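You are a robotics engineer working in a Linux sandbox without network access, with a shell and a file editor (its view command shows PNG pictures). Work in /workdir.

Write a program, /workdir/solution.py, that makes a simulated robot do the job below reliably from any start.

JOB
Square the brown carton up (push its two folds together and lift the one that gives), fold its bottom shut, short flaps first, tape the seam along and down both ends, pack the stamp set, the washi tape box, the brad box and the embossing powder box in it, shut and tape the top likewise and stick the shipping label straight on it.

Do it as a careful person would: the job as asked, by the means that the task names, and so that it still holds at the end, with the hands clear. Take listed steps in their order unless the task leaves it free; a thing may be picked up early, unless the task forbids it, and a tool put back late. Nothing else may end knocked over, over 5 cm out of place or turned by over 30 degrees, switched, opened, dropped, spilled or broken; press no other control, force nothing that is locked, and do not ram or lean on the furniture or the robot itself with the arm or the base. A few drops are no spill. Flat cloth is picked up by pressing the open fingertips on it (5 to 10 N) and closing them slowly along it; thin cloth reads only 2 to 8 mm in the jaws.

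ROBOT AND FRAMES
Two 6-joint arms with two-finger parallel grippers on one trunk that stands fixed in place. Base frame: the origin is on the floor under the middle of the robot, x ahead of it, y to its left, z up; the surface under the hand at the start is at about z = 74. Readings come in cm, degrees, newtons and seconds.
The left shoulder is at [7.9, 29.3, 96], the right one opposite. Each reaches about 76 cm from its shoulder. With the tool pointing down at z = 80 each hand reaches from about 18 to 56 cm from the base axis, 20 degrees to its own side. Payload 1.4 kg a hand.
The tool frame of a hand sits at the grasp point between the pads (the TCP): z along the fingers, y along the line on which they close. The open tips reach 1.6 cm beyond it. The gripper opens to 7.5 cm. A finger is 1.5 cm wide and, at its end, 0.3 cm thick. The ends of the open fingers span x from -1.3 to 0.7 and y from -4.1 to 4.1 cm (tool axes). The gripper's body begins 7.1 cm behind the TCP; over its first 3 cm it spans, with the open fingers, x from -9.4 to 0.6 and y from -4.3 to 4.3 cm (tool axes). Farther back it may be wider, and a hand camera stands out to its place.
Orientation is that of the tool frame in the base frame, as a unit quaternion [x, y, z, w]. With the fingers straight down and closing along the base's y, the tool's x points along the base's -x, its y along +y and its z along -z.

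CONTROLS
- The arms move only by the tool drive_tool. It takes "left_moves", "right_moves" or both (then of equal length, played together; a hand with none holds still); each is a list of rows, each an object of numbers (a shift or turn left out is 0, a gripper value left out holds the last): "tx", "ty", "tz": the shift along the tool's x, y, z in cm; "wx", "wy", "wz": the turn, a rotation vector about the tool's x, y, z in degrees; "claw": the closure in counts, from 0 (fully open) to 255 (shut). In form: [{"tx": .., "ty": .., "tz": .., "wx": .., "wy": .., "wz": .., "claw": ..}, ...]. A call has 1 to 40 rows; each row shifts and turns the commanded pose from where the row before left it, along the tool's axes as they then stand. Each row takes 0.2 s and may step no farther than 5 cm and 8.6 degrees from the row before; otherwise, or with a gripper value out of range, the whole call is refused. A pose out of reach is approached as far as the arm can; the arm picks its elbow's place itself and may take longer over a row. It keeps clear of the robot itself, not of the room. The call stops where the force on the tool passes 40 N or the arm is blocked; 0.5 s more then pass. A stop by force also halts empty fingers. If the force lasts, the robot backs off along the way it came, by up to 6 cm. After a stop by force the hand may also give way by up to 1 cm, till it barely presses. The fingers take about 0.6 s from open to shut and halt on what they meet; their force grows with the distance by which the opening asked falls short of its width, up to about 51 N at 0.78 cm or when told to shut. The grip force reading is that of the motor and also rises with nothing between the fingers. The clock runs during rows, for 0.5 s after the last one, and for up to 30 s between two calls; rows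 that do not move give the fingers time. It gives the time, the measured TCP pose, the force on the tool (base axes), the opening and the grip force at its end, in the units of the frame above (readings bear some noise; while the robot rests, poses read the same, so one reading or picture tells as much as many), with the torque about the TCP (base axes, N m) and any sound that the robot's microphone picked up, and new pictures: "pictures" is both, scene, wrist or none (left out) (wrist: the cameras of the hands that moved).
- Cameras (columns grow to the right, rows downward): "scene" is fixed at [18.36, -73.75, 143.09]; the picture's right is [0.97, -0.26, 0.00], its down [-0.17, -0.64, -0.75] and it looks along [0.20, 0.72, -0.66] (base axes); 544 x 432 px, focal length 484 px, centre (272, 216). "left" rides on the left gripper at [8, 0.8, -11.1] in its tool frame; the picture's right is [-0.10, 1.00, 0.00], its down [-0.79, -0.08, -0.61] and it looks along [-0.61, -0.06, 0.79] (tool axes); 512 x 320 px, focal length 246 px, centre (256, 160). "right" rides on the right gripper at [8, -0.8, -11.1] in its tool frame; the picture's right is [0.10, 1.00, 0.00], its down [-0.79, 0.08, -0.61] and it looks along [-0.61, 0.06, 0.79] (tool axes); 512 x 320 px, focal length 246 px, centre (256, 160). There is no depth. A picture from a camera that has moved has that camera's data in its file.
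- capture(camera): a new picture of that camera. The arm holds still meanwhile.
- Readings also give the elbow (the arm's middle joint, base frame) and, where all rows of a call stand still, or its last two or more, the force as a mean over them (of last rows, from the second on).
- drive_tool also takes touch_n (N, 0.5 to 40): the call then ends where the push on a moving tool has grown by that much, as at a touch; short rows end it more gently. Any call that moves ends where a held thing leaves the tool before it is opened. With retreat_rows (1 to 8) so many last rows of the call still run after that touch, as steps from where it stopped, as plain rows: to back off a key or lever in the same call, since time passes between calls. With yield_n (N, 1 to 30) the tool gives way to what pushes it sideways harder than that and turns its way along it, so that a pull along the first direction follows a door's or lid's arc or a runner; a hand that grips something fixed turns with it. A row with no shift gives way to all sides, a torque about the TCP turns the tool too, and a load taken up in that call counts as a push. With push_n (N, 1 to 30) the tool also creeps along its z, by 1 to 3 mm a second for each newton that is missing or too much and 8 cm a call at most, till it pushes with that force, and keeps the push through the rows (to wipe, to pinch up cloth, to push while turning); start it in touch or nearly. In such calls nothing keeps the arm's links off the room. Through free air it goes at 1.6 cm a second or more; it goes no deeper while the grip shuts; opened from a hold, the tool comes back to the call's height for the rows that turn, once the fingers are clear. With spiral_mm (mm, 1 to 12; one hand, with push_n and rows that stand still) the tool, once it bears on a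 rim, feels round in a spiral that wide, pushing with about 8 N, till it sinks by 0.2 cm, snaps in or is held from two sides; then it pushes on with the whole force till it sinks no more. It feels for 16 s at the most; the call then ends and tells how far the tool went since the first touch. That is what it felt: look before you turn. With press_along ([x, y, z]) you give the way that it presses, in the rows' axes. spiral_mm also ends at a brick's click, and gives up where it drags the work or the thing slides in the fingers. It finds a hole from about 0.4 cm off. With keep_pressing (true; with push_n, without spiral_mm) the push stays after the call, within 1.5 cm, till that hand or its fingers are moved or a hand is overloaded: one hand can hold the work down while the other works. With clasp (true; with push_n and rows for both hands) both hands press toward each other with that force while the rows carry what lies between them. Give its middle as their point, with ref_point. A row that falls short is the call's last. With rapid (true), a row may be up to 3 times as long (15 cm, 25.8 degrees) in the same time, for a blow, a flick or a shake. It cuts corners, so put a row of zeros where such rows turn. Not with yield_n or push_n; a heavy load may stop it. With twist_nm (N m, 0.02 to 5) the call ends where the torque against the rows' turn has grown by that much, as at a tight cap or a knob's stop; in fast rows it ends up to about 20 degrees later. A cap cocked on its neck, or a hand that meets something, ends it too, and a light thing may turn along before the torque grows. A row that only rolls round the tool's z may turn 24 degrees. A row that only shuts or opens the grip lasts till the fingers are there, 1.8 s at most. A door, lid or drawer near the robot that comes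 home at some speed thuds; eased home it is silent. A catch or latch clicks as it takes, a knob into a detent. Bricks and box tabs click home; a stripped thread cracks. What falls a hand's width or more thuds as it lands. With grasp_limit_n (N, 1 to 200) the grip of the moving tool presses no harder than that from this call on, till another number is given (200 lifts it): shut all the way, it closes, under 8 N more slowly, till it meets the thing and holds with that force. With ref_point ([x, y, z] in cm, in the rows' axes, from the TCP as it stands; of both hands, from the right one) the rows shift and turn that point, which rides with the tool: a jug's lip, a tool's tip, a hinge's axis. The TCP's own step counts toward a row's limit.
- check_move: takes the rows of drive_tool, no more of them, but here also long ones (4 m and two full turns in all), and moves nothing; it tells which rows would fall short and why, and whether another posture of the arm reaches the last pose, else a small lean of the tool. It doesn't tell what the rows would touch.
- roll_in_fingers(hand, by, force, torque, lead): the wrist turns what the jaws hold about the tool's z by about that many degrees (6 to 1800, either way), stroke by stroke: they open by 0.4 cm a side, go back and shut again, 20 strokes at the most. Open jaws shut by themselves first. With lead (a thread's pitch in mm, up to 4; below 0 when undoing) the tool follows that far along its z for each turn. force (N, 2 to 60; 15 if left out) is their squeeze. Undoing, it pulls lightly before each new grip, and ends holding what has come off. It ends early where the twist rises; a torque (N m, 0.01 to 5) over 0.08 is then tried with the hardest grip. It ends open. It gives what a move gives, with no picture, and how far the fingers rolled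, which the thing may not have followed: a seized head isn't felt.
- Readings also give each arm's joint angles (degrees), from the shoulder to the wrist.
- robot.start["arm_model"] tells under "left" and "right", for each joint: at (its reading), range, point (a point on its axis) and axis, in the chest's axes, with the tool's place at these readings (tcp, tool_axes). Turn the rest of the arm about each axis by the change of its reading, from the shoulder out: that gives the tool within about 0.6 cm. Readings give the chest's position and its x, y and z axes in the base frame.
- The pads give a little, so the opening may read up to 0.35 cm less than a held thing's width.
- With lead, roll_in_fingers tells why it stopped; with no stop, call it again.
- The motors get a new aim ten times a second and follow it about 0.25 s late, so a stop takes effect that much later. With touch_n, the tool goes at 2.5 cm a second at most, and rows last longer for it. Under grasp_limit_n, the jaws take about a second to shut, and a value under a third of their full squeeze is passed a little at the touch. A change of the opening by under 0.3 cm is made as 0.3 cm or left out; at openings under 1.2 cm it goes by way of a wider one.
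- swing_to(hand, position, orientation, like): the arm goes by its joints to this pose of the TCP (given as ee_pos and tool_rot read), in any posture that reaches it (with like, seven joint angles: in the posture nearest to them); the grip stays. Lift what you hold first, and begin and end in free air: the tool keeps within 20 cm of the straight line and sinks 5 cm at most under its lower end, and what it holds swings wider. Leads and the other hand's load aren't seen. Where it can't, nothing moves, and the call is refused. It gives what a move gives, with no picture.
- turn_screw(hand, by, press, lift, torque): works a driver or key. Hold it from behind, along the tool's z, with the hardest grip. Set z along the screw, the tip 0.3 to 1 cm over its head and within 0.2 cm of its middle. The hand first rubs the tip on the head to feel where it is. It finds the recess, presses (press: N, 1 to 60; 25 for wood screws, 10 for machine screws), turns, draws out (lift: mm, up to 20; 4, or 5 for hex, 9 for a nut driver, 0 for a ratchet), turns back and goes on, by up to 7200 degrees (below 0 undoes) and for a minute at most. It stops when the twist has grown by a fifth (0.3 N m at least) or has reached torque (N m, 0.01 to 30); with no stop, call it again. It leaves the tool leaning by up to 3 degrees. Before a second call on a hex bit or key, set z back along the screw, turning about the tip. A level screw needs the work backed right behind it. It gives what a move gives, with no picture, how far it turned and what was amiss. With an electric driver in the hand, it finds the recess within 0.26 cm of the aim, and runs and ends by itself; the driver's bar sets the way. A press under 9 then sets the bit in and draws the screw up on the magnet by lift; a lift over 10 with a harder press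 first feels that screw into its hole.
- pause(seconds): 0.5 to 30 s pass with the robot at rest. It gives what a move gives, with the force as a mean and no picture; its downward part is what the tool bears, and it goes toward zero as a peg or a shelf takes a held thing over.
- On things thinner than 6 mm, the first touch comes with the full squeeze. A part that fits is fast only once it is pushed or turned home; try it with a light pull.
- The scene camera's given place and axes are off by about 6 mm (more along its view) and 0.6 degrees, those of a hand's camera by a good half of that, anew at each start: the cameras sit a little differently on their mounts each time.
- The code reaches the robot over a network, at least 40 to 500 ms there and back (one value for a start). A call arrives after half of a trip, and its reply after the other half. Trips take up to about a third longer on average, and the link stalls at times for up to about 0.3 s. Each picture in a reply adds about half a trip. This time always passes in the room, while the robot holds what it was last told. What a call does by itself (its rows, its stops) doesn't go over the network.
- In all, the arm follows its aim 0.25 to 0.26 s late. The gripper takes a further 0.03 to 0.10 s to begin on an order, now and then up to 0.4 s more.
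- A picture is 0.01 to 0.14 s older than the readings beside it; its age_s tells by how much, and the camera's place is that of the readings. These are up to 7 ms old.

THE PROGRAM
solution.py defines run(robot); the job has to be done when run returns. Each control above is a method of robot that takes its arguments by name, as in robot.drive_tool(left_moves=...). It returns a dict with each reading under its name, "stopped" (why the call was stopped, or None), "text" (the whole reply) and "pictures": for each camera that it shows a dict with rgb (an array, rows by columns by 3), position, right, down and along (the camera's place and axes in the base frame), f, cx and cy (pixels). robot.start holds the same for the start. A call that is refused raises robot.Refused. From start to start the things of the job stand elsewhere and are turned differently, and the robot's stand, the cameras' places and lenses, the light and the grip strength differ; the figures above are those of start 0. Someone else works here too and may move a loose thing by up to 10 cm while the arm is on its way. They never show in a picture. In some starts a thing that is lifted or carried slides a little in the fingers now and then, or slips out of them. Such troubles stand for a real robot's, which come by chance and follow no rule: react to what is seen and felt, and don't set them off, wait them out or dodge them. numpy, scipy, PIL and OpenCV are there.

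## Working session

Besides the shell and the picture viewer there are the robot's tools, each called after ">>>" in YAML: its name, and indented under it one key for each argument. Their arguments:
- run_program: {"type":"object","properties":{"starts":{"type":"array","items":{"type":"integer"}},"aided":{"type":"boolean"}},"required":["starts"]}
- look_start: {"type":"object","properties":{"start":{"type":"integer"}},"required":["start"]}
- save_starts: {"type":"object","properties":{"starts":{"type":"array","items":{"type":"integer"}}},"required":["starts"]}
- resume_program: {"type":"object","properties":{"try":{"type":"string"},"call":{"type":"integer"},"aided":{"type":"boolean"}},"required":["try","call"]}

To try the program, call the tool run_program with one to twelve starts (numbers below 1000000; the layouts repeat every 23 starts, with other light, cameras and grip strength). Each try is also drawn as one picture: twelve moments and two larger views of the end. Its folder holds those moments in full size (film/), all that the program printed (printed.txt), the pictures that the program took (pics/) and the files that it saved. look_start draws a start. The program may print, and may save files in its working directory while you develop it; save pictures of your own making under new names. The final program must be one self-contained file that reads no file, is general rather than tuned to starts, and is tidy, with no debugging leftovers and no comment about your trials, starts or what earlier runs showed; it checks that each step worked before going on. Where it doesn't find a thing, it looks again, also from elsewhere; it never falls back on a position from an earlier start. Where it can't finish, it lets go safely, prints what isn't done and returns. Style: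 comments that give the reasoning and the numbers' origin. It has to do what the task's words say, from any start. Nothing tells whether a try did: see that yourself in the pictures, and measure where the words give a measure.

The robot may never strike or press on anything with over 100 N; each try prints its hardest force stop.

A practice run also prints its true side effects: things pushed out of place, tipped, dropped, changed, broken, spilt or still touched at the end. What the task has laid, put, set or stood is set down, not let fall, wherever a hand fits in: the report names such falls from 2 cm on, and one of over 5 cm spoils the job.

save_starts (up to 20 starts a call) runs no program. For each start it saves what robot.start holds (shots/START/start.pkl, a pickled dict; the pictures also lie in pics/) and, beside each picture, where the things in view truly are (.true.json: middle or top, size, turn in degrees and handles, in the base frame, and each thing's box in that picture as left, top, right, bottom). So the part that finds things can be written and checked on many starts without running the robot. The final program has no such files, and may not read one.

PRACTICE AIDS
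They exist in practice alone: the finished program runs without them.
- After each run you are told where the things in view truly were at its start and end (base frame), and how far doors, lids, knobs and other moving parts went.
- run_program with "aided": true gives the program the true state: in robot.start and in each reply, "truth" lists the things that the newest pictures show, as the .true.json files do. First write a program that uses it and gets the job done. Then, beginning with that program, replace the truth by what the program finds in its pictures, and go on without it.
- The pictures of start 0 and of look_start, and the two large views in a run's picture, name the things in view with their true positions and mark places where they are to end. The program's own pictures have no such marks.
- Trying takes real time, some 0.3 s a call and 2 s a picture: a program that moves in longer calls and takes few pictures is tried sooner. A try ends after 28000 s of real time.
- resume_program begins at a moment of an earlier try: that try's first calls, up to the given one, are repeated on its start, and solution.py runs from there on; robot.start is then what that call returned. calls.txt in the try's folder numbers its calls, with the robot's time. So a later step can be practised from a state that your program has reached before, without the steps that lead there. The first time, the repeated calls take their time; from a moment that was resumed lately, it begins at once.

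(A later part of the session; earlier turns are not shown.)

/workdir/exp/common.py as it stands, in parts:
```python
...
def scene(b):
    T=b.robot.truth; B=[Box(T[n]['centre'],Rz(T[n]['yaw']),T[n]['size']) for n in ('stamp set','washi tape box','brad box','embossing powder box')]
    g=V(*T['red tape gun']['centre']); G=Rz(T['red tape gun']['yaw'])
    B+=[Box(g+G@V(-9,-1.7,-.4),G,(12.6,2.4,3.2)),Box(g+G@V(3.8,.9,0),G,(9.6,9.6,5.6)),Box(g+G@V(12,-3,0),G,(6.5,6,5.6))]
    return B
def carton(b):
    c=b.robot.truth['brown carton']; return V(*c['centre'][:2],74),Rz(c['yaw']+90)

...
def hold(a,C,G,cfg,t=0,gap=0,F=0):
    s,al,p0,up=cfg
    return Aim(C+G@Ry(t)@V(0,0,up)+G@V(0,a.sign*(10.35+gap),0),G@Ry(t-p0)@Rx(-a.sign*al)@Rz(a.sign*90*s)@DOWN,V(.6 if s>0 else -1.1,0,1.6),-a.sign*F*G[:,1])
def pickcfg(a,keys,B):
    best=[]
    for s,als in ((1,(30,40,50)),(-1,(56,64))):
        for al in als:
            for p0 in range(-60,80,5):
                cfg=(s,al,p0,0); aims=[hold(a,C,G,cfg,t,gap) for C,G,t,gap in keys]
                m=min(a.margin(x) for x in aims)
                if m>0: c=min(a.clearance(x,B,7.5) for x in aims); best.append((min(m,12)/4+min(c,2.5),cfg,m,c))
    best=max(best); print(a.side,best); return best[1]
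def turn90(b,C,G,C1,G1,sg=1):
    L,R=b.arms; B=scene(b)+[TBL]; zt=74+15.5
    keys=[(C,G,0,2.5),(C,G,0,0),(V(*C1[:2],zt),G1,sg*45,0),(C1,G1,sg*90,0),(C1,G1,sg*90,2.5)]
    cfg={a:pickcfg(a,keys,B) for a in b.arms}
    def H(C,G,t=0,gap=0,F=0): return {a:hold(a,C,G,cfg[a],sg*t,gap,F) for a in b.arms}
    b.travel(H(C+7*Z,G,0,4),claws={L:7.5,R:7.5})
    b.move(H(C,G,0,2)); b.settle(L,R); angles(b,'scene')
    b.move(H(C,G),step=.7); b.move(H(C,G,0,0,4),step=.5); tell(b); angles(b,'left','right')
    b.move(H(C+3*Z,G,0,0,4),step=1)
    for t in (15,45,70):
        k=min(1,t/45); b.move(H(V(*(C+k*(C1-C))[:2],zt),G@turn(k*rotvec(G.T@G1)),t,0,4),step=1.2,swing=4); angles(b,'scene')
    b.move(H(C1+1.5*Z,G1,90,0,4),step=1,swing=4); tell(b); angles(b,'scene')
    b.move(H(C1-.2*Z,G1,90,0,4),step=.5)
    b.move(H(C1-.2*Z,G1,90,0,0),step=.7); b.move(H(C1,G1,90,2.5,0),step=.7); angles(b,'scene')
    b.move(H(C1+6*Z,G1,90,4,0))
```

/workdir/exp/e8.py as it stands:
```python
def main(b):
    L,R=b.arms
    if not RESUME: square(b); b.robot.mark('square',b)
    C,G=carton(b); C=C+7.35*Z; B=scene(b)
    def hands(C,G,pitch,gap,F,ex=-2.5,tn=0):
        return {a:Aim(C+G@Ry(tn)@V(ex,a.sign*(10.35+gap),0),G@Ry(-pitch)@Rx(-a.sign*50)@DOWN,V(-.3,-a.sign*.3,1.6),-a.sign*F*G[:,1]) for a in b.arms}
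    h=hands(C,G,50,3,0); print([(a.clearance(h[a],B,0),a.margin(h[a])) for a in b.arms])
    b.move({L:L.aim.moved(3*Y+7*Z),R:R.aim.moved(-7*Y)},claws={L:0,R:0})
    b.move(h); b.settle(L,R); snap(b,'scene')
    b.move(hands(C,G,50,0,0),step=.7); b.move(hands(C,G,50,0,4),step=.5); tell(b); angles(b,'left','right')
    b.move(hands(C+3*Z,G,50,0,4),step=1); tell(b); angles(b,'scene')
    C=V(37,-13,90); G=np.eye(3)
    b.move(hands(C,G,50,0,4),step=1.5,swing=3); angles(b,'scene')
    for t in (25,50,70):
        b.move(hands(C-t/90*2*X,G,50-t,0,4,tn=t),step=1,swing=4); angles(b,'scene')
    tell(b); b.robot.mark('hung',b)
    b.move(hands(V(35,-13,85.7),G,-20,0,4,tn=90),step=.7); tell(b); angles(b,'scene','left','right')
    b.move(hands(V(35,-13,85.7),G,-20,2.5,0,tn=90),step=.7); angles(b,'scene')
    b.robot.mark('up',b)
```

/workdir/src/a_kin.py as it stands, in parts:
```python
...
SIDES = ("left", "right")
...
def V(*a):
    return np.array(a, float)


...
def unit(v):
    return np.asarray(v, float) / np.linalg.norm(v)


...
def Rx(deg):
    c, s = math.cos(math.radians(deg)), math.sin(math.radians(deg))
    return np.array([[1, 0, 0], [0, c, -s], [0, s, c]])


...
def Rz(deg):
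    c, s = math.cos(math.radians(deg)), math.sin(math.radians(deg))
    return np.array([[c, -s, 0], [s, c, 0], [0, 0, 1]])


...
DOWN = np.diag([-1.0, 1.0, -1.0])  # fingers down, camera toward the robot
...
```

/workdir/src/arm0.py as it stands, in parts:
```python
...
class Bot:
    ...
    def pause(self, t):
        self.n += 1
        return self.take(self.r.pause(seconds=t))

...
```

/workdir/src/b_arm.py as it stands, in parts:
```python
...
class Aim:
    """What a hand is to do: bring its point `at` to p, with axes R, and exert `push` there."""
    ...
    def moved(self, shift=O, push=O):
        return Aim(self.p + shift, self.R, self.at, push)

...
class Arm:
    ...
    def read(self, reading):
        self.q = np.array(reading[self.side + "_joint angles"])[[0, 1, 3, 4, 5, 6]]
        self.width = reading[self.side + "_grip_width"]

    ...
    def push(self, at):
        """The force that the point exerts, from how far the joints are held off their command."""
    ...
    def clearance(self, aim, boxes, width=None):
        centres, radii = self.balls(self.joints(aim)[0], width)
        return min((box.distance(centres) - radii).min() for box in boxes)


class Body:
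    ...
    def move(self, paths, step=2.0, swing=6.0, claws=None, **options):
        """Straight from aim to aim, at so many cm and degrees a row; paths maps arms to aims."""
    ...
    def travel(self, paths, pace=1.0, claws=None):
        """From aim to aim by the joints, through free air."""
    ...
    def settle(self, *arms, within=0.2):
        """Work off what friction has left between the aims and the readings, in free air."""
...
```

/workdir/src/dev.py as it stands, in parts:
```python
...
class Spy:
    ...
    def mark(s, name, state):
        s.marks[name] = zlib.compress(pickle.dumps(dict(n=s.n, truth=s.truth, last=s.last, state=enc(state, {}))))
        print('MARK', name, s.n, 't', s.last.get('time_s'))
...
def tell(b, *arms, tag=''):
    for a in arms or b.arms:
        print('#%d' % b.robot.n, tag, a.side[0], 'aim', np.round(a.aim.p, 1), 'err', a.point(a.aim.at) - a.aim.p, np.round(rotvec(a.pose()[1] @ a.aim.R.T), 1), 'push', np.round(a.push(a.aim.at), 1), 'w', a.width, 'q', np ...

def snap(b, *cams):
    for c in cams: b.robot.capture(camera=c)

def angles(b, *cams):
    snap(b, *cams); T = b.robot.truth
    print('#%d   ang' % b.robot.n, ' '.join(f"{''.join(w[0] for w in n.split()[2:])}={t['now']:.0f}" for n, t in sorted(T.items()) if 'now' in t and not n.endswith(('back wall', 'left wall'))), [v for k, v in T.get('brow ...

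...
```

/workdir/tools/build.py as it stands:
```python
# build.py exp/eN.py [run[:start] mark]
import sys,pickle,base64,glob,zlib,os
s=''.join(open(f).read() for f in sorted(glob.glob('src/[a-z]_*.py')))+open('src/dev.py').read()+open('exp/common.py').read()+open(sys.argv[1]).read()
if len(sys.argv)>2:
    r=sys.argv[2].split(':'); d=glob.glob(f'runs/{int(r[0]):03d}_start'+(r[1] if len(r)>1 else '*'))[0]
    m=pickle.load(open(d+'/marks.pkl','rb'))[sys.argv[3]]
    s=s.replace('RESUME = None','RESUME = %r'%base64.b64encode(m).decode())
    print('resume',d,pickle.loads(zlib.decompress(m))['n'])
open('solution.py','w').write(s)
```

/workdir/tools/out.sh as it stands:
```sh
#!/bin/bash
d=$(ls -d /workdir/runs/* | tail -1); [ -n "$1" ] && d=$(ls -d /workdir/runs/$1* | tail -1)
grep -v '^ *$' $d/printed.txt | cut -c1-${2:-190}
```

```bash
cd /workdir && cat > exp/e11.py <<'E'
def main(b):
    L,R=b.arms
    b.move({L:L.aim.moved(4*Y+9*Z),R:R.aim.moved(-7*Y)})
    for name,cl,cr,wl,wr,F in (('s1 open',(-1,56,20,0),(1,45,30,0),5,5,5),('s1 open steep',(-1,72,20,0),(1,65,30,0),5,5,5),('L s0 closed, R s1 open',(0,35,0,0),(1,45,30,0),0,5,5),('L s1 open, R s0',(-1,56,20,0),(0,35,0,0),5,0,5),('s1 closed',(-1,56,20,0),(1,45,30,0),0,0,5)):
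        snap(b,'scene'); C,G=carton(b); C=C+7.35*Z
        cfg={L:cl,R:cr}
        def H(C,G,t=0,gap=0,F=0): return {a:hold(a,C,G,cfg[a],t,gap,F) for a in b.arms}
        b.travel(H(C+7*Z,G,0,4),claws={L:wl,R:wr})
        b.move(H(C,G,0,2)); b.settle(L,R)
        b.move(H(C,G),step=.7); b.move(H(C,G,0,0,F),step=.5); print(name)
        for dz in (-1.5,1.5,0):
            b.move(H(C+dz*Z,G,0,0,F),step=.5); snap(b,'scene'); T=b.robot.truth; print(dz,[round(float(a.push(a.aim.at)[2]),1) for a in b.arms],[T['brown carton %s wall'%s]['centre'][2] for s in SIDES],T['brown carton right wall']['now'])
        b.move(H(C,G,0,0,0),step=.7); b.move(H(C,G,0,2,0),step=.7); b.move(H(C+7*Z,G,0,4))
E
python tools/build.py exp/e11.py 23 square; python tools/dry.py 13 | grep '!!'
```

```text
resume runs/023_start13 24
```

>>> resume_program:
  try: "023_start13"
  call: 24
  aided: true

```text
start 13: the program ran to its end; ended at 124 s after 72 calls; force stops 0; side effects: order washi on the floor; order box back is still touched; picture: runs/033_start13/film.png
truly, at the start (base frame, cm): brown carton middle [36.8, -6.3, 74.2], turned -91.0 degrees; stamp set middle [31.6, 10.8, 75.5], turned -42.0 degrees; brown carton inside top [32.6, -6.2, 81.3], turned -91.0 degrees; washi tape box middle [28.4, 20.3, 75.9], turned 1.0 degrees; brad box middle [46.5, 8.0, 75.2], turned 86.0 degrees; embossing powder box middle [46.3, 18.0, 75.7], turned 12.0 degrees; shipping label middle [56.2, 17.2, 81.5], turned -87.0 degrees; brown carton left bottom flap middle [28.9, -3.1, 74.8], turned to 0.0 degrees (shut 90.0, open 0.0); brown carton front bottom flap middle [28.4, -6.1, 74.2], turned to 0.0 degrees (shut 90.0, open 0.0); brown carton back bottom flap middle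 [28.1, -20.1, 75.1], turned to 0.0 degrees (shut 90.0, open 0.0); brown carton left wall middle [36.9, -3.3, 74.8], turned to 2.0 degrees (shut 90.0, open 0.0); brown carton right bottom flap middle [28.4, -23.1, 74.4], turned to -0.0 degrees (shut 90.0, open 0.0); brown carton back wall middle [36.5, -20.3, 75.1], turned to 178.0 degrees (shut 90.0, open 0.0); brown carton right wall middle [36.4, -23.3, 74.4], turned to 2.0 degrees (shut 90.0, open 0.0); brown carton left top flap middle [44.9, -3.5, 74.8], turned to 0.0 degrees (shut 90.0, open 0.0); brown carton front top flap middle [45.2, -6.5, 74.2], turned to 0.0 degrees (shut 90.0, open 0.0)
truly, at the end (base frame, cm): brown carton middle [31.1, 5.9, 75.4], turned -67.0 degrees; stamp set middle [27.8, 19.7, 75.5], turned -67.0 degrees; brown carton inside top [27.6, 3.4, 82.6], turned -67.0 degrees; washi tape box middle [27.0, 39.3, 1.9], turned 110.0 degrees; embossing powder box middle [46.7, 19.8, 75.7], turned 17.0 degrees; shipping label middle [56.2, 17.2, 81.5], turned -87.0 degrees; brown carton back wall middle [36.2, -6.1, 81.1], turned to 150.6 degrees (shut 90.0, open 0.0); brown carton left wall middle [29.8, 9.1, 79.7], turned to 29.4 degrees (shut 90.0, open 0.0); brown carton back bottom flap middle [28.5, -9.4, 81.0], turned to 1.0 degrees (shut 90.0, open 0.0); brown carton left top flap middle [37.2, 12.2, 79.6], turned to 1.3 degrees (shut 90.0, open 0.0); brown carton back top flap middle [43.9, -2.9, 81.1], turned to -0.4 degrees (shut 90.0, open 0.0); brown carton right bottom flap middle [30.2, -12.4, 76.8], turned to 0.0 degrees (shut 90.0, open 0.0); brown carton left bottom flap middle [22.4, 6.0, 79.7], turned to 0.0 degrees (shut 90.0, open 0.0); brown carton front bottom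 flap middle [23.4, 2.6, 75.5], turned to 0.4 degrees (shut 90.0, open 0.0); label feeder middle [58.8, 17.3, 77.7], turned -87.0 degrees; carton leaflet middle [70.8, -12.6, 87.3], turned -89.0 degrees
truly, parts that move: brown carton left bottom flap turns from 90 (shut) to 0 (open) degrees: 0 at the start, 0 to 0 on the way, 0 at the end; brown carton front bottom flap turns from 90 (shut) to 0 (open) degrees: 0 at the start, 0 to 0.4 on the way, 0.4 at the end; brown carton back bottom flap turns from 90 (shut) to 0 (open) degrees: 0 at the start, 0 to 2.1 on the way, 1 at the end; brown carton left wall turns from 90 (shut) to 0 (open) degrees: 2 at the start, 2 to 85 on the way, 29.4 at the end; brown carton right bottom flap turns from 90 (shut) to 0 (open) degrees: -0 at the start, -0 to -0 on the way, 0 at the end; brown carton back wall turns from 90 (shut) to 0 (open) degrees: 178 at the start, 95 to 178 on the way, 150.6 at the end; brown carton right wall turns from 90 (shut) to 0 (open) degrees: 2 at the start, 2 to 85 on the way, 29.4 at the end; brown carton left top flap turns from 90 (shut) to 0 (open) degrees: 0 at the start, 0 to 1.4 on the way, 1.3 at the end
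1] [81.0, 86.4] 55.1
s1 open steep
-1.5 [-2.4, -2.0] [81.3, 85.7] 66.8
1.5 [0.0, 0.6] [83.3, 86.7] 66.0
0 [0.0, -0.7] [81.8, 85.5] 64.8
L s0 closed, R s1 open
-1.5 [-0.4, -0.3] [81.1, 85.9] 58.1
1.5 [0.6, 0.4] [81.1, 87.6] 53.0
0 [-0.1, 0.5] [80.9, 86.8] 51.4
L s1 open, R s0
-1.5 [0.9, -0.6] [77.8, 77.4] 27.5
1.5 [-0.0, 0.5] [78.8, 78.6] 38.2
0 [1.2, -0.2] [78.4, 78.1] 33.5
   >>#93 ['left hand out of reach, approached as far as the arm can: row 1 (row 1: joint 3 at its end (1 is at the shoulder); short by 2.7 cm and 3.0 degrees)', 'heard: thud']
Traceback (most recent call last):
  File "solution.py", line 426, in run
    main(b)
    ~~~~^^^
  File "solution.py", line 531, in main
    b.move(H(C,G,0,2)); b.settle(L,R)
                        ~~~~~~~~^^^^^
  File "solution.py", line 353, in settle
    self.play(poses)
    ~~~~~~~~~^^^^^^^
  File "solution.py", line 301, in play
    raise Stopped(reply["stopped"] or "a pose is out of reach")
<run_path>.Stopped: a pose is out of reach
```

```bash
cd /workdir && tools/out.sh 033 260 | head -5; python - <<'E'
import cv2,glob,numpy as np
f=sorted(glob.glob('runs/033*/pics/*scene.png'))[:8]
ims=[cv2.imread(x)[110:340,150:420] for x in f]
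ims=[cv2.resize(i,None,fx=1.4,fy=1.4) for i in ims]
cv2.imwrite('v/a.png',np.vstack([np.hstack(ims[:4]),np.hstack(ims[4:8])]))
E
```

```text
s1 open
-1.5 [-1.6, 0.8] [81.2, 85.4] 62.9
1.5 [1.3, 1.2] [81.2, 87.0] 57.8
0 [0.3, 1.1] [81.0, 86.4] 55.1
s1 open steep
```

View /workdir/v/a.png

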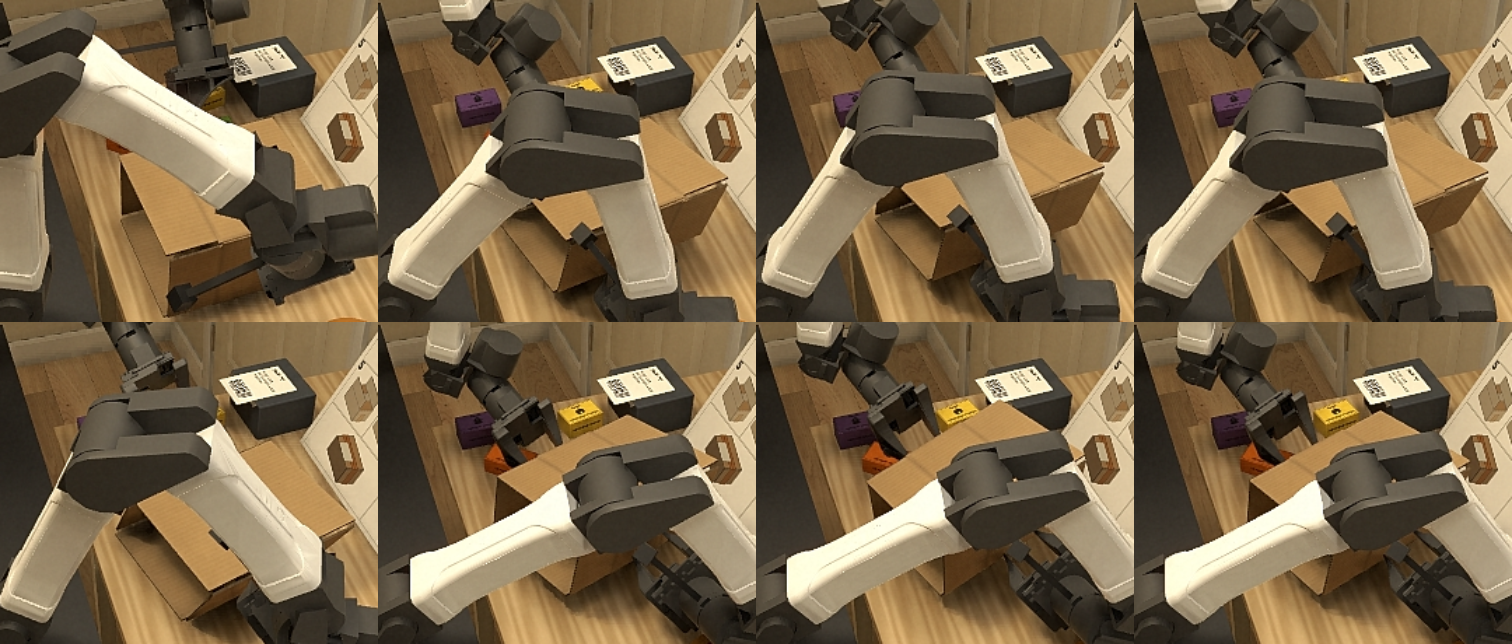

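```bash
cd /workdir && python - <<'E'
s=open('exp/common.py').read()
s=s.replace("V(.6 if s>0 else -1.1,0,1.6)","V(.6,0,1.6) if s>0 else V(-1.1,0,1.6) if s<0 else V(0,-.3*a.sign,1.6)")
s=s.replace("((1,(30,40,50)),(-1,(56,64)))","((0,(35,45)),)").replace("a.clearance(x,B,7.5)","a.clearance(x,B,0)").replace("claws={L:7.5,R:7.5})\n    b.move(H(C,G,0,2))","claws={L:0,R:0})\n    b.move(H(C,G,0,2))")
s=s.replace("for p0 in range(-60,80,5)","for p0 in range(p0min,80,5)").replace("def pickcfg(a,keys,B)","def pickcfg(a,keys,B,p0min=55)")
i=s.index("def turn90"); s=s[:i]+s[i:].replace(",0,4)",",0,F)").replace("sg=1):","sg=1,F=7):").replace("H(C+7*Z,G,0,F)","H(C+7*Z,G,0,4)")
open('exp/common.py','w').write(s)
E
cat > exp/e11.py <<'E'
def main(b):
    L,R=b.arms
    C,G=carton(b); C=C+7.35*Z-.75*G[:,1]
    b.move({L:L.aim.moved(4*Y+9*Z),R:R.aim.moved(-7*Y)})
    turn90(b,C,G,V(36,-12,85.9),Rz(-5))
    b.robot.mark('up',b)
E
python tools/build.py exp/e11.py 23 square && python tools/dry.py 13 | grep -v ang | cut -c1-150| head -20
```

```text
resume runs/023_start13 24
left (5.5, (0, 45, 55, 0), np.float64(21.52546367524066), np.float64(3.29511520753569))
right (np.float64(2.2827346834884805), (0, 35, 70, 0), np.float64(6.714537641546059), np.float64(0.6041002731019658))
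#33  l aim [37.  -4.3 81.4] err [-0.72 -3.38  3.43] [-7.2 -2.4 -5.3] push [-0.7  2.4  0.7] w 0.0 q [ 48  27 143 -69  84  30]
#33  r aim [ 38.1 -25.   81.4] err [-2.75  3.11 -0.35] [5.2 4.2 7.2] push [ 0.3 -0.8  0.3] w 0.0 q [-12  30 159 -63  33 -10]
#43  l aim [36.9 -1.7 87.4] err [-0.12 -1.72  1.03] [-4.3  0.5  0. ] push [-0.2 -0.8 -0.7] w 0.0 q [27 55 69 63 32 31]
#43  r aim [ 35.1 -22.3  87.4] err [0.27 2.41 0.98] [ 4.6  1.2 -1.5] push [ 0.7 -0.5  0.6] w 0.0 q [-3 42 83 82 50  0]
!! margin right 0.6 [-9. 41. 79. 87. 58. -7.]
MARK up 49 t 32.1
                                                                                                                                                      
```

>>> resume_program:
  try: "023_start13"
  call: 24
  aided: true

```text
start 13: the program ran to its end; ended at 62 s after 23 calls; force stops 0; side effects: none; picture: runs/034_start13/film.png
truly, at the start (base frame, cm): brown carton middle [36.8, -6.3, 74.2], turned -91.0 degrees; stamp set middle [31.6, 10.8, 75.5], turned -42.0 degrees; brown carton inside top [32.6, -6.2, 81.3], turned -91.0 degrees; washi tape box middle [28.4, 20.3, 75.9], turned 1.0 degrees; brad box middle [46.5, 8.0, 75.2], turned 86.0 degrees; embossing powder box middle [46.3, 18.0, 75.7], turned 12.0 degrees; shipping label middle [56.2, 17.2, 81.5], turned -87.0 degrees; brown carton left bottom flap middle [28.9, -3.1, 74.8], turned to 0.0 degrees (shut 90.0, open 0.0); brown carton front bottom flap middle [28.4, -6.1, 74.2], turned to 0.0 degrees (shut 90.0, open 0.0); brown carton back bottom flap middle [28.1, -20.1, 75.1], turned to 0.0 degrees (shut 90.0, open 0.0); brown carton left wall middle [36.9, -3.3, 74.8], turned to 2.0 degrees (shut 90.0, open 0.0); brown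 carton right bottom flap middle [28.4, -23.1, 74.4], turned to -0.0 degrees (shut 90.0, open 0.0); brown carton back wall middle [36.5, -20.3, 75.1], turned to 178.0 degrees (shut 90.0, open 0.0); brown carton right wall middle [36.4, -23.3, 74.4], turned to 2.0 degrees (shut 90.0, open 0.0); brown carton left top flap middle [44.9, -3.5, 74.8], turned to 0.0 degrees (shut 90.0, open 0.0); brown carton front top flap middle [45.2, -6.5, 74.2], turned to 0.0 degrees (shut 90.0, open 0.0)
truly, at the end (base frame, cm): brown carton middle [28.8, -10.8, 85.9], turned -92.0 degrees; brown carton inside top [36.0, -11.0, 90.1], turned -92.0 degrees; washi tape box middle [28.4, 20.3, 75.9], turned 1.0 degrees; brad box middle [46.5, 8.0, 75.2], turned 86.0 degrees; shipping label middle [56.2, 17.2, 81.5], turned -87.0 degrees; brown carton left bottom flap middle [36.3, -1.2, 93.9], turned to 0.0 degrees (shut 90.0, open 0.0); brown carton right bottom flap middle [35.7, -21.6, 93.9], turned to -0.0 degrees (shut 90.0, open 0.0); brown carton left wall middle [36.3, -1.2, 85.9], turned to 86.7 degrees (shut 90.0, open 0.0); brown carton right wall middle [35.7, -21.6, 85.9], turned to 86.7 degrees (shut 90.0, open 0.0); brown carton right top flap middle [35.7, -21.6, 77.9], turned to -0.0 degrees (shut 90.0, open 0.0); brown carton left top flap middle [36.3, -1.3, 77.9], turned to 1.4 degrees (shut 90.0, open 0.0); brown carton back bottom flap middle [43.2, -12.0, 94.3], turned to 0.0 degrees (shut 90.0, open 0.0); brown carton back wall middle [43.2, -12.0, 85.9], turned to 93.2 degrees (shut 90.0, open 0.0); brown carton front bottom flap middle [28.8, -10.8, 94.3], turned to 0.0 degrees (shut 90.0, open 0.0); red tape gun middle [42.4, -41.9, 76.9], turned 10.0 degrees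; brown carton back top flap middle [43.2, -12.0, 77.5], turned to -0.4 degrees (shut 90.0, open 0.0)
truly, parts that move: brown carton left bottom flap turns from 90 (shut) to 0 (open) degrees: 0 at the start, 0 to 0 on the way, 0 at the end; brown carton front bottom flap turns from 90 (shut) to 0 (open) degrees: 0 at the start, 0 to 0 on the way, 0 at the end; brown carton back bottom flap turns from 90 (shut) to 0 (open) degrees: 0 at the start, 0 to 0 on the way, 0 at the end; brown carton left wall turns from 90 (shut) to 0 (open) degrees: 2 at the start, 2 to 87.7 on the way, 86.7 at the end; brown carton right bottom flap turns from 90 (shut) to 0 (open) degrees: -0 at the start, -0 to -0 on the way, -0 at the end; brown carton back wall turns from 90 (shut) to 0 (open) degrees: 178 at the start, 92.3 to 178 on the way, 93.2 at the end; brown carton right wall turns from 90 (shut) to 0 (open) degrees: 2 at the start, 2 to 87.7 on the way, 86.7 at the end; brown carton left top flap turns from 90 (shut) to 0 (open) degrees: 0 at the start, 0 to 1.4 on the way, 1.4 at the end
  28 145 -65  88  28]
#31  r aim [ 38.1 -25.   81.4] err [-0.23  0.29  0.03] [1.  0.3 0.3] push [-0.1  6.8 -1.5] w 0.0 q [-14  30 159 -66  39 -11]
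#33   ang bbf=0 btf=-0 fbf=0 ftf=0 lbf=0 ltf=1 rbf=-0 rtf=-0 rw=85 [[37.5, -13.8, 74.2], -87.0, 0]
#36   ang bbf=0 btf=-0 fbf=0 ftf=0 lbf=0 ltf=1 rbf=-0 rtf=-0 rw=87 [[35.0, -13.2, 82.2], -89.0, 14]
#38   ang bbf=0 btf=-0 fbf=0 ftf=0 lbf=0 ltf=1 rbf=-0 rtf=-0 rw=87 [[31.0, -11.0, 84.4], -94.0, 42]
#40   ang bbf=0 btf=-0 fbf=0 ftf=0 lbf=0 ltf=1 rbf=-0 rtf=-0 rw=87 [[29.4, -10.8, 86.9], -93.0, 66]
#41  l aim [36.9 -1.7 87.4] err [-0.1  -0.07 -0.16] [ 0.4 -0.5 -0.6] push [ 0.  -6.4  0.9] w 0.0 q [26 54 70 65 36 30]
#41  r aim [ 35.1 -22.3  87.4] err [0.12 0.43 0.14] [ 0.2 -0.5 -0.2] push [0.6 5.1 1.4] w 0.0 q [-4 41 83 81 55 -1]
#42   ang bbf=0 btf=-0 fbf=0 ftf=0 lbf=0 ltf=1 rbf=-0 rtf=-0 rw=87 [[28.9, -10.8, 87.1], -92.0, 85]
#46   ang bbf=0 btf=-0 fbf=0 ftf=0 lbf=0 ltf=1 rbf=-0 rtf=-0 rw=87 [[28.8, -10.8, 85.9], -92.0, 90]
MARK up 47 t 61.8
```

```bash
cd /workdir && tools/out.sh | sed 's/bbf.*rw/rw/'; cat > tools/crop.py <<'E'
# crop.py run pattern cols scale x0 x1 y0 y1 [first last]
import cv2,glob,numpy as np,sys
a=sys.argv; f=sorted(glob.glob(f'/workdir/runs/{int(a[1]):03d}*/{a[2]}')); cols=int(a[3]); s=float(a[4]); x0,x1,y0,y1=map(int,a[5:9])
if len(a)>9: f=f[int(a[9]):int(a[10]) if len(a)>10 else None]
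ims=[]
for x in f:
    i=cv2.resize(cv2.imread(x)[y0:y1,x0:x1],(int((x1-x0)*s),int((y1-y0)*s)),interpolation=cv2.INTER_CUBIC if s>1 else cv2.INTER_AREA); cv2.putText(i,x.split('/')[-1][:-4],(3,12),0,.42,(0,255,255),1); ims.append(i)
while len(ims)%cols: ims.append(ims[0]*0)
cv2.imwrite('/workdir/v/a.png',np.vstack([np.hstack(ims[k:k+cols]) for k in range(0,len(ims),cols)]))
E
python tools/crop.py 34 'pics/*scene.png' 3 1.2 150 430 90 350
```

```text
left (5.5, (0, 45, 55, 0), np.float64(21.52546367524066), np.float64(3.29511520753569))
right (np.float64(2.2827346834884805), (0, 35, 70, 0), np.float64(6.714537641546059), np.float64(0.6041002731019658))
#29   ang rw=84 [[37.5, -13.9, 74.2], -87.0, 0]
#31  l aim [37.  -4.3 81.4] err [ 0.05 -0.25  0.31] [-0.6 -0.6 -0.5] push [ 0.4 -6.8 -0.5] w 0.0 q [ 47  28 145 -65  88  28]
#31  r aim [ 38.1 -25.   81.4] err [-0.23  0.29  0.03] [1.  0.3 0.3] push [-0.1  6.8 -1.5] w 0.0 q [-14  30 159 -66  39 -11]
#33   ang rw=85 [[37.5, -13.8, 74.2], -87.0, 0]
#36   ang rw=87 [[35.0, -13.2, 82.2], -89.0, 14]
#38   ang rw=87 [[31.0, -11.0, 84.4], -94.0, 42]
#40   ang rw=87 [[29.4, -10.8, 86.9], -93.0, 66]
#41  l aim [36.9 -1.7 87.4] err [-0.1  -0.07 -0.16] [ 0.4 -0.5 -0.6] push [ 0.  -6.4  0.9] w 0.0 q [26 54 70 65 36 30]
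#41  r aim [ 35.1 -22.3  87.4] err [0.12 0.43 0.14] [ 0.2 -0.5 -0.2] push [0.6 5.1 1.4] w 0.0 q [-4 41 83 81 55 -1]
#42   ang rw=87 [[28.9, -10.8, 87.1], -92.0, 85]
#46   ang rw=87 [[28.8, -10.8, 85.9], -92.0, 90]
MARK up 47 t 61.8
```

View /workdir/v/a.png

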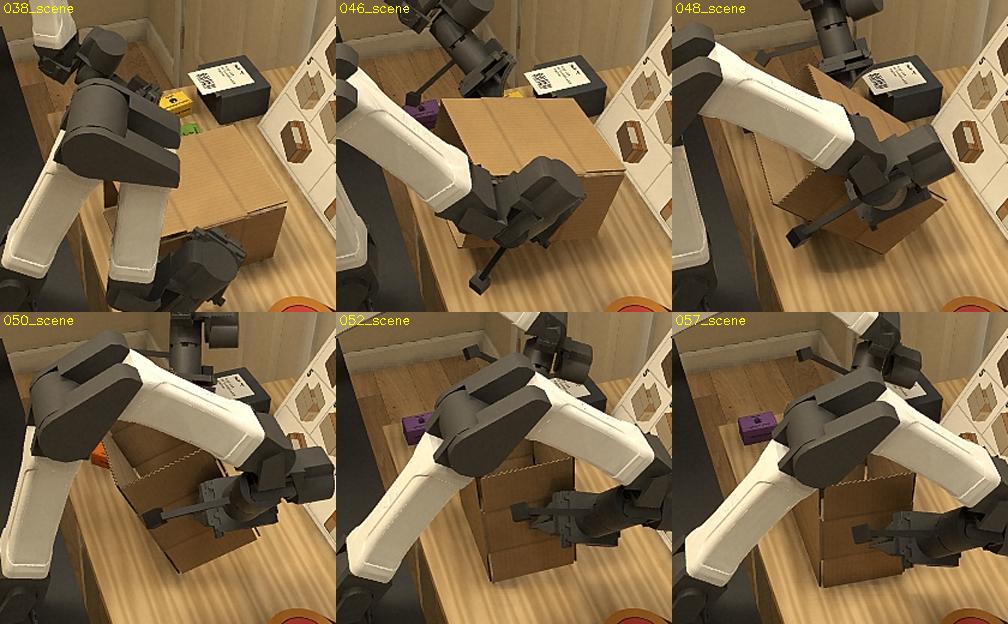

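```bash
cd /workdir
cat >> exp/common.py <<'E'
def standing(b):
    T=b.robot.truth; l,r=[V(*T['brown carton %s wall'%s]['centre']) for s in SIDES]
    C=(l+r)/2+4.8*Z; u=unit((l-r)*V(1,1,0)); u=u*np.sign(u[1])
    return C,np.column_stack([np.cross(u,Z),u,Z])
def shorts(b,C,G,deep=4):
    def H(i,z,al): return {a:Aim(C+G@V(-3,a.sign*(10-i),z),G@Rx(-a.sign*al)@DOWN) for a in b.arms}
    def path(*ps): return {a:[H(*p)[a] for p in ps] for a in b.arms}
    b.travel(H(-3,5,30),claws={a:0 for a in b.arms}); b.settle(*b.arms)
    b.move(path((0,5,30),(2,4.5,25),(3.5,2.8,15),(4,.5,8)),step=1); angles(b,'scene')
    b.move(path((3.2,-2,3),(2.4,-deep,0)),step=1); tell(b); angles(b,'left','right')
    b.move(path((3.5,-1,3),(4,4,15),(0,8,30)),step=1.5); angles(b,'scene')
def longs(b,C,G):
    L,R=b.arms
    def H(i,z,y=1.2,F=0): return {a:Aim(C+G@V(a.sign*(7-i),a.sign*y,z),G@Rx(-a.sign*42)@DOWN,push=-F*Z) for a in b.arms}
    def path(*ps): return {a:[H(*p)[a] for p in ps] for a in b.arms}
    b.move({L:[H(-2.5,9,10)[L],H(-2.5,6)[L]],R:[H(-8,9,10)[R],H(-7,6)[R]]}); b.settle(L,R); angles(b,'scene')
    b.move({L:H(-1,6)[L],R:H(-2,6)[R]},step=1)
    b.move(path((2,5.3),(3.8,3.6),(4.5,1.5),(4.5,.2)),step=1); angles(b,'scene')
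    b.move(H(4.5,.2,1.2,3),step=.5); tell(b); angles(b,'left','right')
    b.move(path((4.5,.2),(4.5,5,3),(4.5,8,9)),step=1.5); angles(b,'scene')
E
cat > exp/e12.py <<'E'
def main(b):
    C,G=standing(b); print(C,G[:,1])
    shorts(b,C,G); b.robot.mark('shorts',b)
    C,G=standing(b); longs(b,C,G); b.robot.mark('longs',b)
E
python tools/build.py exp/e12.py 34 up && python tools/dry.py 13 | grep -v ang | cut -c1-150| head -20
```

```text
resume runs/034_start13 47
[ 36.  -11.4  90.7] [0.03 1.   0.  ]
#51  l aim [33.2 -3.7 86.7] err [-0.1   0.11 -0.62] [0.8 0.  0.2] push [0.2 0.1 2.7] w 0.0 q [49 43 68 65 90 49]
#51  r aim [ 32.8 -18.9  86.7] err [-0.19 -0.08 -0.5 ] [-0.7  0.5 -0.2] push [ 0.3 -0.   3.1] w 0.0 q [ 19  23 101  63  91  18]
MARK shorts 55 t 61.8
#64  l aim [ 38.5 -10.3  90.9] err [-0.61  1.08 -2.57] [4.4 1.7 0.5] push [0.3 0.7 1.7] w 0.0 q [39 36 84 30 59 47]
#64  r aim [ 33.5 -12.5  90.9] err [-0.17 -0.83 -1.65] [-2.9  0.6  0. ] push [-0.3  0.2  0.8] w 0.0 q [  9  19 109  51  52  11]
MARK longs 68 t 61.8
                                                                                                                                                      
```

>>> resume_program:
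  try: "034_start13"
  call: 47
  aided: true

```text
start 13: the program ran to its end; ended at 91 s after 21 calls; force stops 0; side effects: none; picture: runs/035_start13/film.png
truly, at the start (base frame, cm): brown carton middle [36.8, -6.3, 74.2], turned -91.0 degrees; stamp set middle [31.6, 10.8, 75.5], turned -42.0 degrees; brown carton inside top [32.6, -6.2, 81.3], turned -91.0 degrees; washi tape box middle [28.4, 20.3, 75.9], turned 1.0 degrees; brad box middle [46.5, 8.0, 75.2], turned 86.0 degrees; embossing powder box middle [46.3, 18.0, 75.7], turned 12.0 degrees; shipping label middle [56.2, 17.2, 81.5], turned -87.0 degrees; brown carton left bottom flap middle [28.9, -3.1, 74.8], turned to 0.0 degrees (shut 90.0, open 0.0); brown carton front bottom flap middle [28.4, -6.1, 74.2], turned to 0.0 degrees (shut 90.0, open 0.0); brown carton back bottom flap middle [28.1, -20.1, 75.1], turned to 0.0 degrees (shut 90.0, open 0.0); brown carton left wall middle [36.9, -3.3, 74.8], turned to 2.0 degrees (shut 90.0, open 0.0); brown carton right bottom flap middle [28.4, -23.1, 74.4], turned to -0.0 degrees (shut 90.0, open 0.0); brown carton back wall middle [36.5, -20.3, 75.1], turned to 178.0 degrees (shut 90.0, open 0.0); brown carton right wall middle [36.4, -23.3, 74.4], turned to 2.0 degrees (shut 90.0, open 0.0); brown carton left top flap middle [44.9, -3.5, 74.8], turned to 0.0 degrees (shut 90.0, open 0.0); brown carton front top flap middle [45.2, -6.5, 74.2], turned to 0.0 degrees (shut 90.0, open 0.0)
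truly, at the end (base frame, cm): brown carton middle [32.5, -17.4, 85.9], turned -30.0 degrees; stamp set middle [31.6, 10.8, 75.5], turned -42.0 degrees; washi tape box middle [28.4, 20.3, 75.9], turned 1.0 degrees; brown carton front bottom flap middle [32.5, -17.4, 94.3], turned to 0.6 degrees (shut 90.0, open 0.0); brown carton back bottom flap middle [39.8, -5.1, 94.3], turned to 1.3 degrees (shut 90.0, open 0.0); brown carton left bottom flap middle [30.1, -7.9, 91.8], turned to 64.9 degrees (shut 90.0, open 0.0); brown carton right bottom flap middle [42.2, -14.6, 91.6], turned to 69.2 degrees (shut 90.0, open 0.0); brown carton back wall middle [39.8, -5.1, 85.9], turned to 91.2 degrees (shut 90.0, open 0.0); brown carton left wall middle [27.3, -6.2, 85.9], turned to 88.8 degrees (shut 90.0, open 0.0); brown carton right wall middle [45.0, -16.3, 85.9], turned to 88.8 degrees (shut 90.0, open 0.0); brown carton front top flap middle [32.5, -17.5, 77.5], turned to -0.7 degrees (shut 90.0, open 0.0); brown carton left top flap middle [27.4, -6.3, 77.9], turned to 1.4 degrees (shut 90.0, open 0.0); brown carton right top flap middle [45.0, -16.3, 77.9], turned to -0.0 degrees (shut 90.0, open 0.0); red tape gun middle [42.4, -41.9, 76.9], turned 10.0 degrees; carton leaflet middle [70.8, -12.6, 87.3], turned -89.0 degrees
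truly, parts that move: brown carton left bottom flap turns from 90 (shut) to 0 (open) degrees: 0 at the start, 0 to 122.1 on the way, 64.9 at the end; brown carton front bottom flap turns from 90 (shut) to 0 (open) degrees: 0 at the start, -1.5 to 6.6 on the way, 0.6 at the end; brown carton back bottom flap turns from 90 (shut) to 0 (open) degrees: 0 at the start, -2.1 to 7.5 on the way, 1.3 at the end; brown carton left wall turns from 90 (shut) to 0 (open) degrees: 2 at the start, 2 to 89.7 on the way, 88.8 at the end; brown carton right bottom flap turns from 90 (shut) to 0 (open) degrees: -0 at the start, -0 to 130.1 on the way, 69.2 at the end; brown carton back wall turns from 90 (shut) to 0 (open) degrees: 178 at the start, 90.3 to 178 on the way, 91.2 at the end; brown carton right wall turns from 90 (shut) to 0 (open) degrees: 2 at the start, 2 to 89.7 on the way, 88.8 at the end; brown carton left top flap turns from 90 (shut) to 0 (open) degrees: 0 at the start, 0 to 1.4 on the way, 1.4 at the end
.99 0.71] [ 2.3 -0.4 -0.4] push [ 0.1 -1.7 -3.4] w 0.0 q [ 19  21 100  64  88  19]
#54   ang bbf=-2 btf=-0 fbf=-2 ftf=0 lbf=122 ltf=1 rbf=130 rtf=-0 rw=87 [[28.8, -10.6, 85.9], -92.0, 90]
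#56   ang bbf=-2 btf=-0 fbf=-2 ftf=0 lbf=65 ltf=1 rbf=69 rtf=-0 rw=87 [[28.8, -10.6, 85.9], -92.0, 90]
MARK shorts 56 t 74.0
#60   ang bbf=-2 btf=-0 fbf=-2 ftf=0 lbf=65 ltf=1 rbf=69 rtf=-0 rw=87 [[28.8, -10.6, 85.9], -92.0, 90]
#63   ang bbf=7 btf=8 fbf=6 ftf=-8 lbf=65 ltf=1 rbf=69 rtf=-0 rw=90 [[30.2, -10.1, 85.8], -93.0, 90]
#64  l aim [ 38.5 -10.1  90.9] err [ 6.61 -0.31  4.61] [ -6.2 -13.1   5.4] push [ -6.6  -4.5 -10.7] w 0.0 q [35 32 81 20 60 47]
#64  r aim [ 33.4 -12.3  90.9] err [-4.57  0.96  5.82] [ 8.5 12.2 -0.9] push [  8.4  12.3 -22.6] w 0.0 q [  9  14 106  66  39  14]
#66   ang bbf=8 btf=8 fbf=7 ftf=-8 lbf=66 ltf=1 rbf=69 rtf=-0 rw=90 [[30.2, -10.1, 85.8], -93.0, 90]
#68   ang bbf=1 btf=8 fbf=1 ftf=-1 lbf=65 ltf=1 rbf=69 rtf=-0 rw=89 [[32.5, -17.4, 85.9], -30.0, 90]
MARK longs 68 t 90.4
```

```bash
cd /workdir && tools/out.sh; python tools/crop.py 35 'pics/*scene.png' 3 1.2 150 430 60 320
```

```text
[ 36.  -11.4  90.7] [0.03 1.   0.  ]
#51   ang bbf=-2 btf=-0 fbf=-1 ftf=0 lbf=53 ltf=1 rbf=63 rtf=-0 rw=86 [[28.8, -10.5, 85.9], -92.0, 90]
#52  l aim [33.2 -3.7 86.7] err [-0.06 -0.83  1.32] [-2.6 -0.3  0.1] push [ 0.1  0.6 -4.4] w 0.0 q [49 41 67 65 88 49]
#52  r aim [ 32.8 -18.9  86.7] err [0.01 0.99 0.71] [ 2.3 -0.4 -0.4] push [ 0.1 -1.7 -3.4] w 0.0 q [ 19  21 100  64  88  19]
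#54   ang bbf=-2 btf=-0 fbf=-2 ftf=0 lbf=122 ltf=1 rbf=130 rtf=-0 rw=87 [[28.8, -10.6, 85.9], -92.0, 90]
#56   ang bbf=-2 btf=-0 fbf=-2 ftf=0 lbf=65 ltf=1 rbf=69 rtf=-0 rw=87 [[28.8, -10.6, 85.9], -92.0, 90]
MARK shorts 56 t 74.0
#60   ang bbf=-2 btf=-0 fbf=-2 ftf=0 lbf=65 ltf=1 rbf=69 rtf=-0 rw=87 [[28.8, -10.6, 85.9], -92.0, 90]
#63   ang bbf=7 btf=8 fbf=6 ftf=-8 lbf=65 ltf=1 rbf=69 rtf=-0 rw=90 [[30.2, -10.1, 85.8], -93.0, 90]
#64  l aim [ 38.5 -10.1  90.9] err [ 6.61 -0.31  4.61] [ -6.2 -13.1   5.4] push [ -6.6  -4.5 -10.7] w 0.0 q [35 32 81 20 60 47]
#64  r aim [ 33.4 -12.3  90.9] err [-4.57  0.96  5.82] [ 8.5 12.2 -0.9] push [  8.4  12.3 -22.6] w 0.0 q [  9  14 106  66  39  14]
#66   ang bbf=8 btf=8 fbf=7 ftf=-8 lbf=66 ltf=1 rbf=69 rtf=-0 rw=90 [[30.2, -10.1, 85.8], -93.0, 90]
#68   ang bbf=1 btf=8 fbf=1 ftf=-1 lbf=65 ltf=1 rbf=69 rtf=-0 rw=89 [[32.5, -17.4, 85.9], -30.0, 90]
MARK longs 68 t 90.4
```

View /workdir/v/a.png

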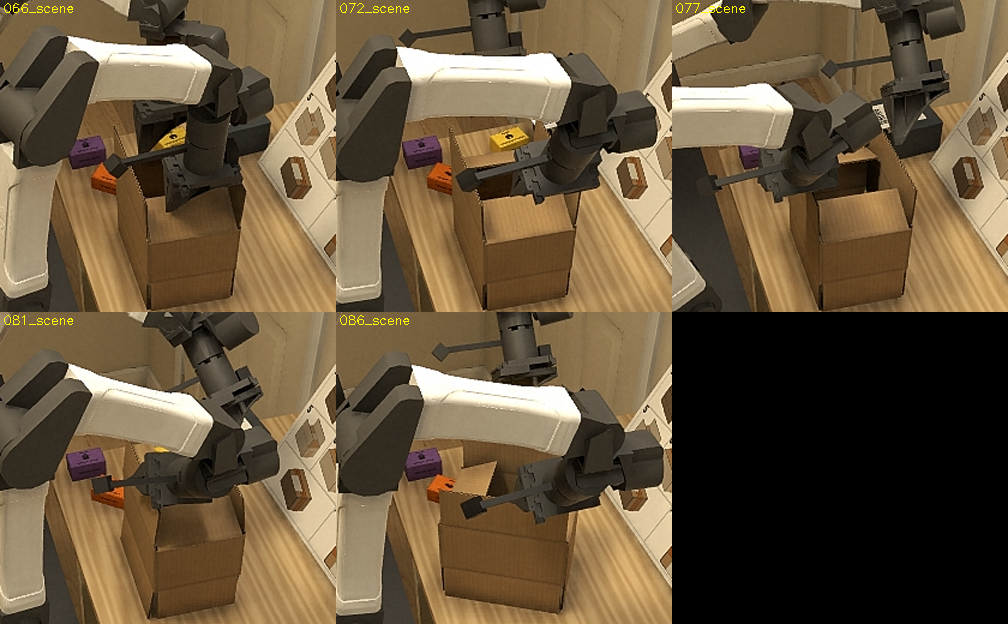

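```bash
cd /workdir && cat > exp/e12.py <<'E'
def main(b):
    C,G=standing(b)
    def H(i,z,al,out=0,down=0): return {a:Aim(C+G@V(-3,a.sign*(10-i),z),G@Rx(-a.sign*al)@DOWN,push=G@V(0,a.sign*out,-down)) for a in b.arms}
    def path(*ps): return {a:[H(*p)[a] for p in ps] for a in b.arms}
    for dwell,F in ((0,3),(0,3),(0,3),(30,3),(0,7)):
        b.move(path((4.8,5,10),(5,.5,5,0,1),(4.2,-2.5,0,1,2),(2.6,-4.3,0,F,2)),step=1.2); tell(b); angles(b,'right')
        if dwell: b.robot.pause(seconds=dwell)
        b.move(path((4.2,-2.5,0,1,1),(5,0,5),(4.8,5,10)),step=1.5); angles(b,'right')
    b.robot.pause(seconds=30); angles(b,'right')
    b.robot.mark('shorts',b)
E
python tools/build.py exp/e12.py 35 shorts
```

```text
resume runs/035_start13 56
```

>>> resume_program:
  try: "035_start13"
  call: 56
  aided: true

```text
start 13: the program ran to its end; ended at 78 s after 4 calls; force stops 0; side effects: order box left bottom is still touched; order box right bottom is still touched; picture: runs/036_start13/film.png
truly, at the start (base frame, cm): brown carton middle [36.8, -6.3, 74.2], turned -91.0 degrees; stamp set middle [31.6, 10.8, 75.5], turned -42.0 degrees; brown carton inside top [32.6, -6.2, 81.3], turned -91.0 degrees; washi tape box middle [28.4, 20.3, 75.9], turned 1.0 degrees; brad box middle [46.5, 8.0, 75.2], turned 86.0 degrees; embossing powder box middle [46.3, 18.0, 75.7], turned 12.0 degrees; shipping label middle [56.2, 17.2, 81.5], turned -87.0 degrees; brown carton left bottom flap middle [28.9, -3.1, 74.8], turned to 0.0 degrees (shut 90.0, open 0.0); brown carton front bottom flap middle [28.4, -6.1, 74.2], turned to 0.0 degrees (shut 90.0, open 0.0); brown carton back bottom flap middle [28.1, -20.1, 75.1], turned to 0.0 degrees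 (shut 90.0, open 0.0); brown carton left wall middle [36.9, -3.3, 74.8], turned to 2.0 degrees (shut 90.0, open 0.0); brown carton right bottom flap middle [28.4, -23.1, 74.4], turned to -0.0 degrees (shut 90.0, open 0.0); brown carton back wall middle [36.5, -20.3, 75.1], turned to 178.0 degrees (shut 90.0, open 0.0); brown carton right wall middle [36.4, -23.3, 74.4], turned to 2.0 degrees (shut 90.0, open 0.0); brown carton left top flap middle [44.9, -3.5, 74.8], turned to 0.0 degrees (shut 90.0, open 0.0); brown carton front top flap middle [45.2, -6.5, 74.2], turned to 0.0 degrees (shut 90.0, open 0.0)
truly, at the end (base frame, cm): brown carton middle [28.8, -10.6, 85.9], turned -92.0 degrees; stamp set middle [31.6, 10.8, 75.5], turned -42.0 degrees; brown carton inside top [36.0, -10.9, 90.1], turned -92.0 degrees; washi tape box middle [28.4, 20.3, 75.9], turned 1.0 degrees; brad box middle [46.5, 8.0, 75.2], turned 86.0 degrees; embossing powder box middle [46.3, 18.0, 75.7], turned 12.0 degrees; shipping label middle [56.2, 17.2, 81.5], turned -87.0 degrees; brown carton left bottom flap middle [36.0, -4.5, 91.1], turned to 76.9 degrees (shut 90.0, open 0.0); brown carton right bottom flap middle [35.9, -18.0, 91.3], turned to 74.5 degrees (shut 90.0, open 0.0); brown carton front bottom flap middle [28.7, -10.6, 94.3], turned to -1.5 degrees (shut 90.0, open 0.0); brown carton left wall middle [36.3, -1.0, 85.9], turned to 87.1 degrees (shut 90.0, open 0.0); brown carton right wall middle [35.6, -21.4, 85.9], turned to 87.1 degrees (shut 90.0, open 0.0); brown carton back bottom flap middle [43.2, -11.8, 94.3], turned to -1.5 degrees (shut 90.0, open 0.0); brown carton back wall middle [43.1, -11.8, 85.9], turned to 92.9 degrees (shut 90.0, open 0.0);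 brown carton left top flap middle [36.3, -1.1, 77.9], turned to 1.4 degrees (shut 90.0, open 0.0); brown carton right top flap middle [35.6, -21.4, 77.9], turned to -0.0 degrees (shut 90.0, open 0.0)
truly, parts that move: brown carton left bottom flap turns from 90 (shut) to 0 (open) degrees: 0 at the start, 0 to 122.1 on the way, 76.9 at the end; brown carton front bottom flap turns from 90 (shut) to 0 (open) degrees: 0 at the start, -1.5 to 0 on the way, -1.5 at the end; brown carton back bottom flap turns from 90 (shut) to 0 (open) degrees: 0 at the start, -2.1 to 0 on the way, -1.5 at the end; brown carton left wall turns from 90 (shut) to 0 (open) degrees: 2 at the start, 2 to 87.3 on the way, 87.1 at the end; brown carton right bottom flap turns from 90 (shut) to 0 (open) degrees: -0 at the start, -0 to 130.1 on the way, 74.5 at the end; brown carton back wall turns from 90 (shut) to 0 (open) degrees: 178 at the start, 92.7 to 178 on the way, 92.9 at the end; brown carton right wall turns from 90 (shut) to 0 (open) degrees: 2 at the start, 2 to 87.3 on the way, 87.1 at the end; brown carton left top flap turns from 90 (shut) to 0 (open) degrees: 0 at the start, 0 to 1.4 on the way, 1.4 at the end
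   >>#57 ['right hand out of reach, approached as far as the arm can: row 9 (row 9: the arm would meet the other arm; short by 0.4 cm and 1.0 degrees)']
ll last):
  File "solution.py", line 426, in run
    main(b)
    ~~~~^^^
  File "solution.py", line 548, in main
    b.move(path((4.8,5,10),(5,.5,5,0,1),(4.2,-2.5,0,1,2),(2.6,-4.3,0,F,2)),step=1.2); tell(b); angles(b,'right')
    ~~~~~~^^^^^^^^^^^^^^^^^^^^^^^^^^^^^^^^^^^^^^^^^^^^^^^^^^^^^^^^^^^^^^^^^^^^^^^^^^
  File "solution.py", line 317, in move
    self.send(commands, claws, **options)
    ~~~~~~~~~^^^^^^^^^^^^^^^^^^^^^^^^^^^^
  File "solution.py", line 280, in send
    self.play(poses, claws, **options)
    ~~~~~~~~~^^^^^^^^^^^^^^^^^^^^^^^^^
  File "solution.py", line 301, in play
    raise Stopped(reply["stopped"] or "a pose is out of reach")
<run_path>.Stopped: a pose is out of reach
```

```bash
cd /workdir && tools/out.sh | cut -c1-130
```

```text
   >>#57 ['right hand out of reach, approached as far as the arm can: row 9 (row 9: the arm would meet the other arm; short by 0.4
ll last):
  File "solution.py", line 426, in run
    main(b)
    ~~~~^^^
  File "solution.py", line 548, in main
    b.move(path((4.8,5,10),(5,.5,5,0,1),(4.2,-2.5,0,1,2),(2.6,-4.3,0,F,2)),step=1.2); tell(b); angles(b,'right')
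    ~~~~~~^^^^^^^^^^^^^^^^^^^^^^^^^^^^^^^^^^^^^^^^^^^^^^^^^^^^^^^^^^^^^^^^^^^^^^^^^^
  File "solution.py", line 317, in move
    self.send(commands, claws, **options)
    ~~~~~~~~~^^^^^^^^^^^^^^^^^^^^^^^^^^^^
  File "solution.py", line 280, in send
    self.play(poses, claws, **options)
    ~~~~~~~~~^^^^^^^^^^^^^^^^^^^^^^^^^
  File "solution.py", line 301, in play
    raise Stopped(reply["stopped"] or "a pose is out of reach")
<run_path>.Stopped: a pose is out of reach
```

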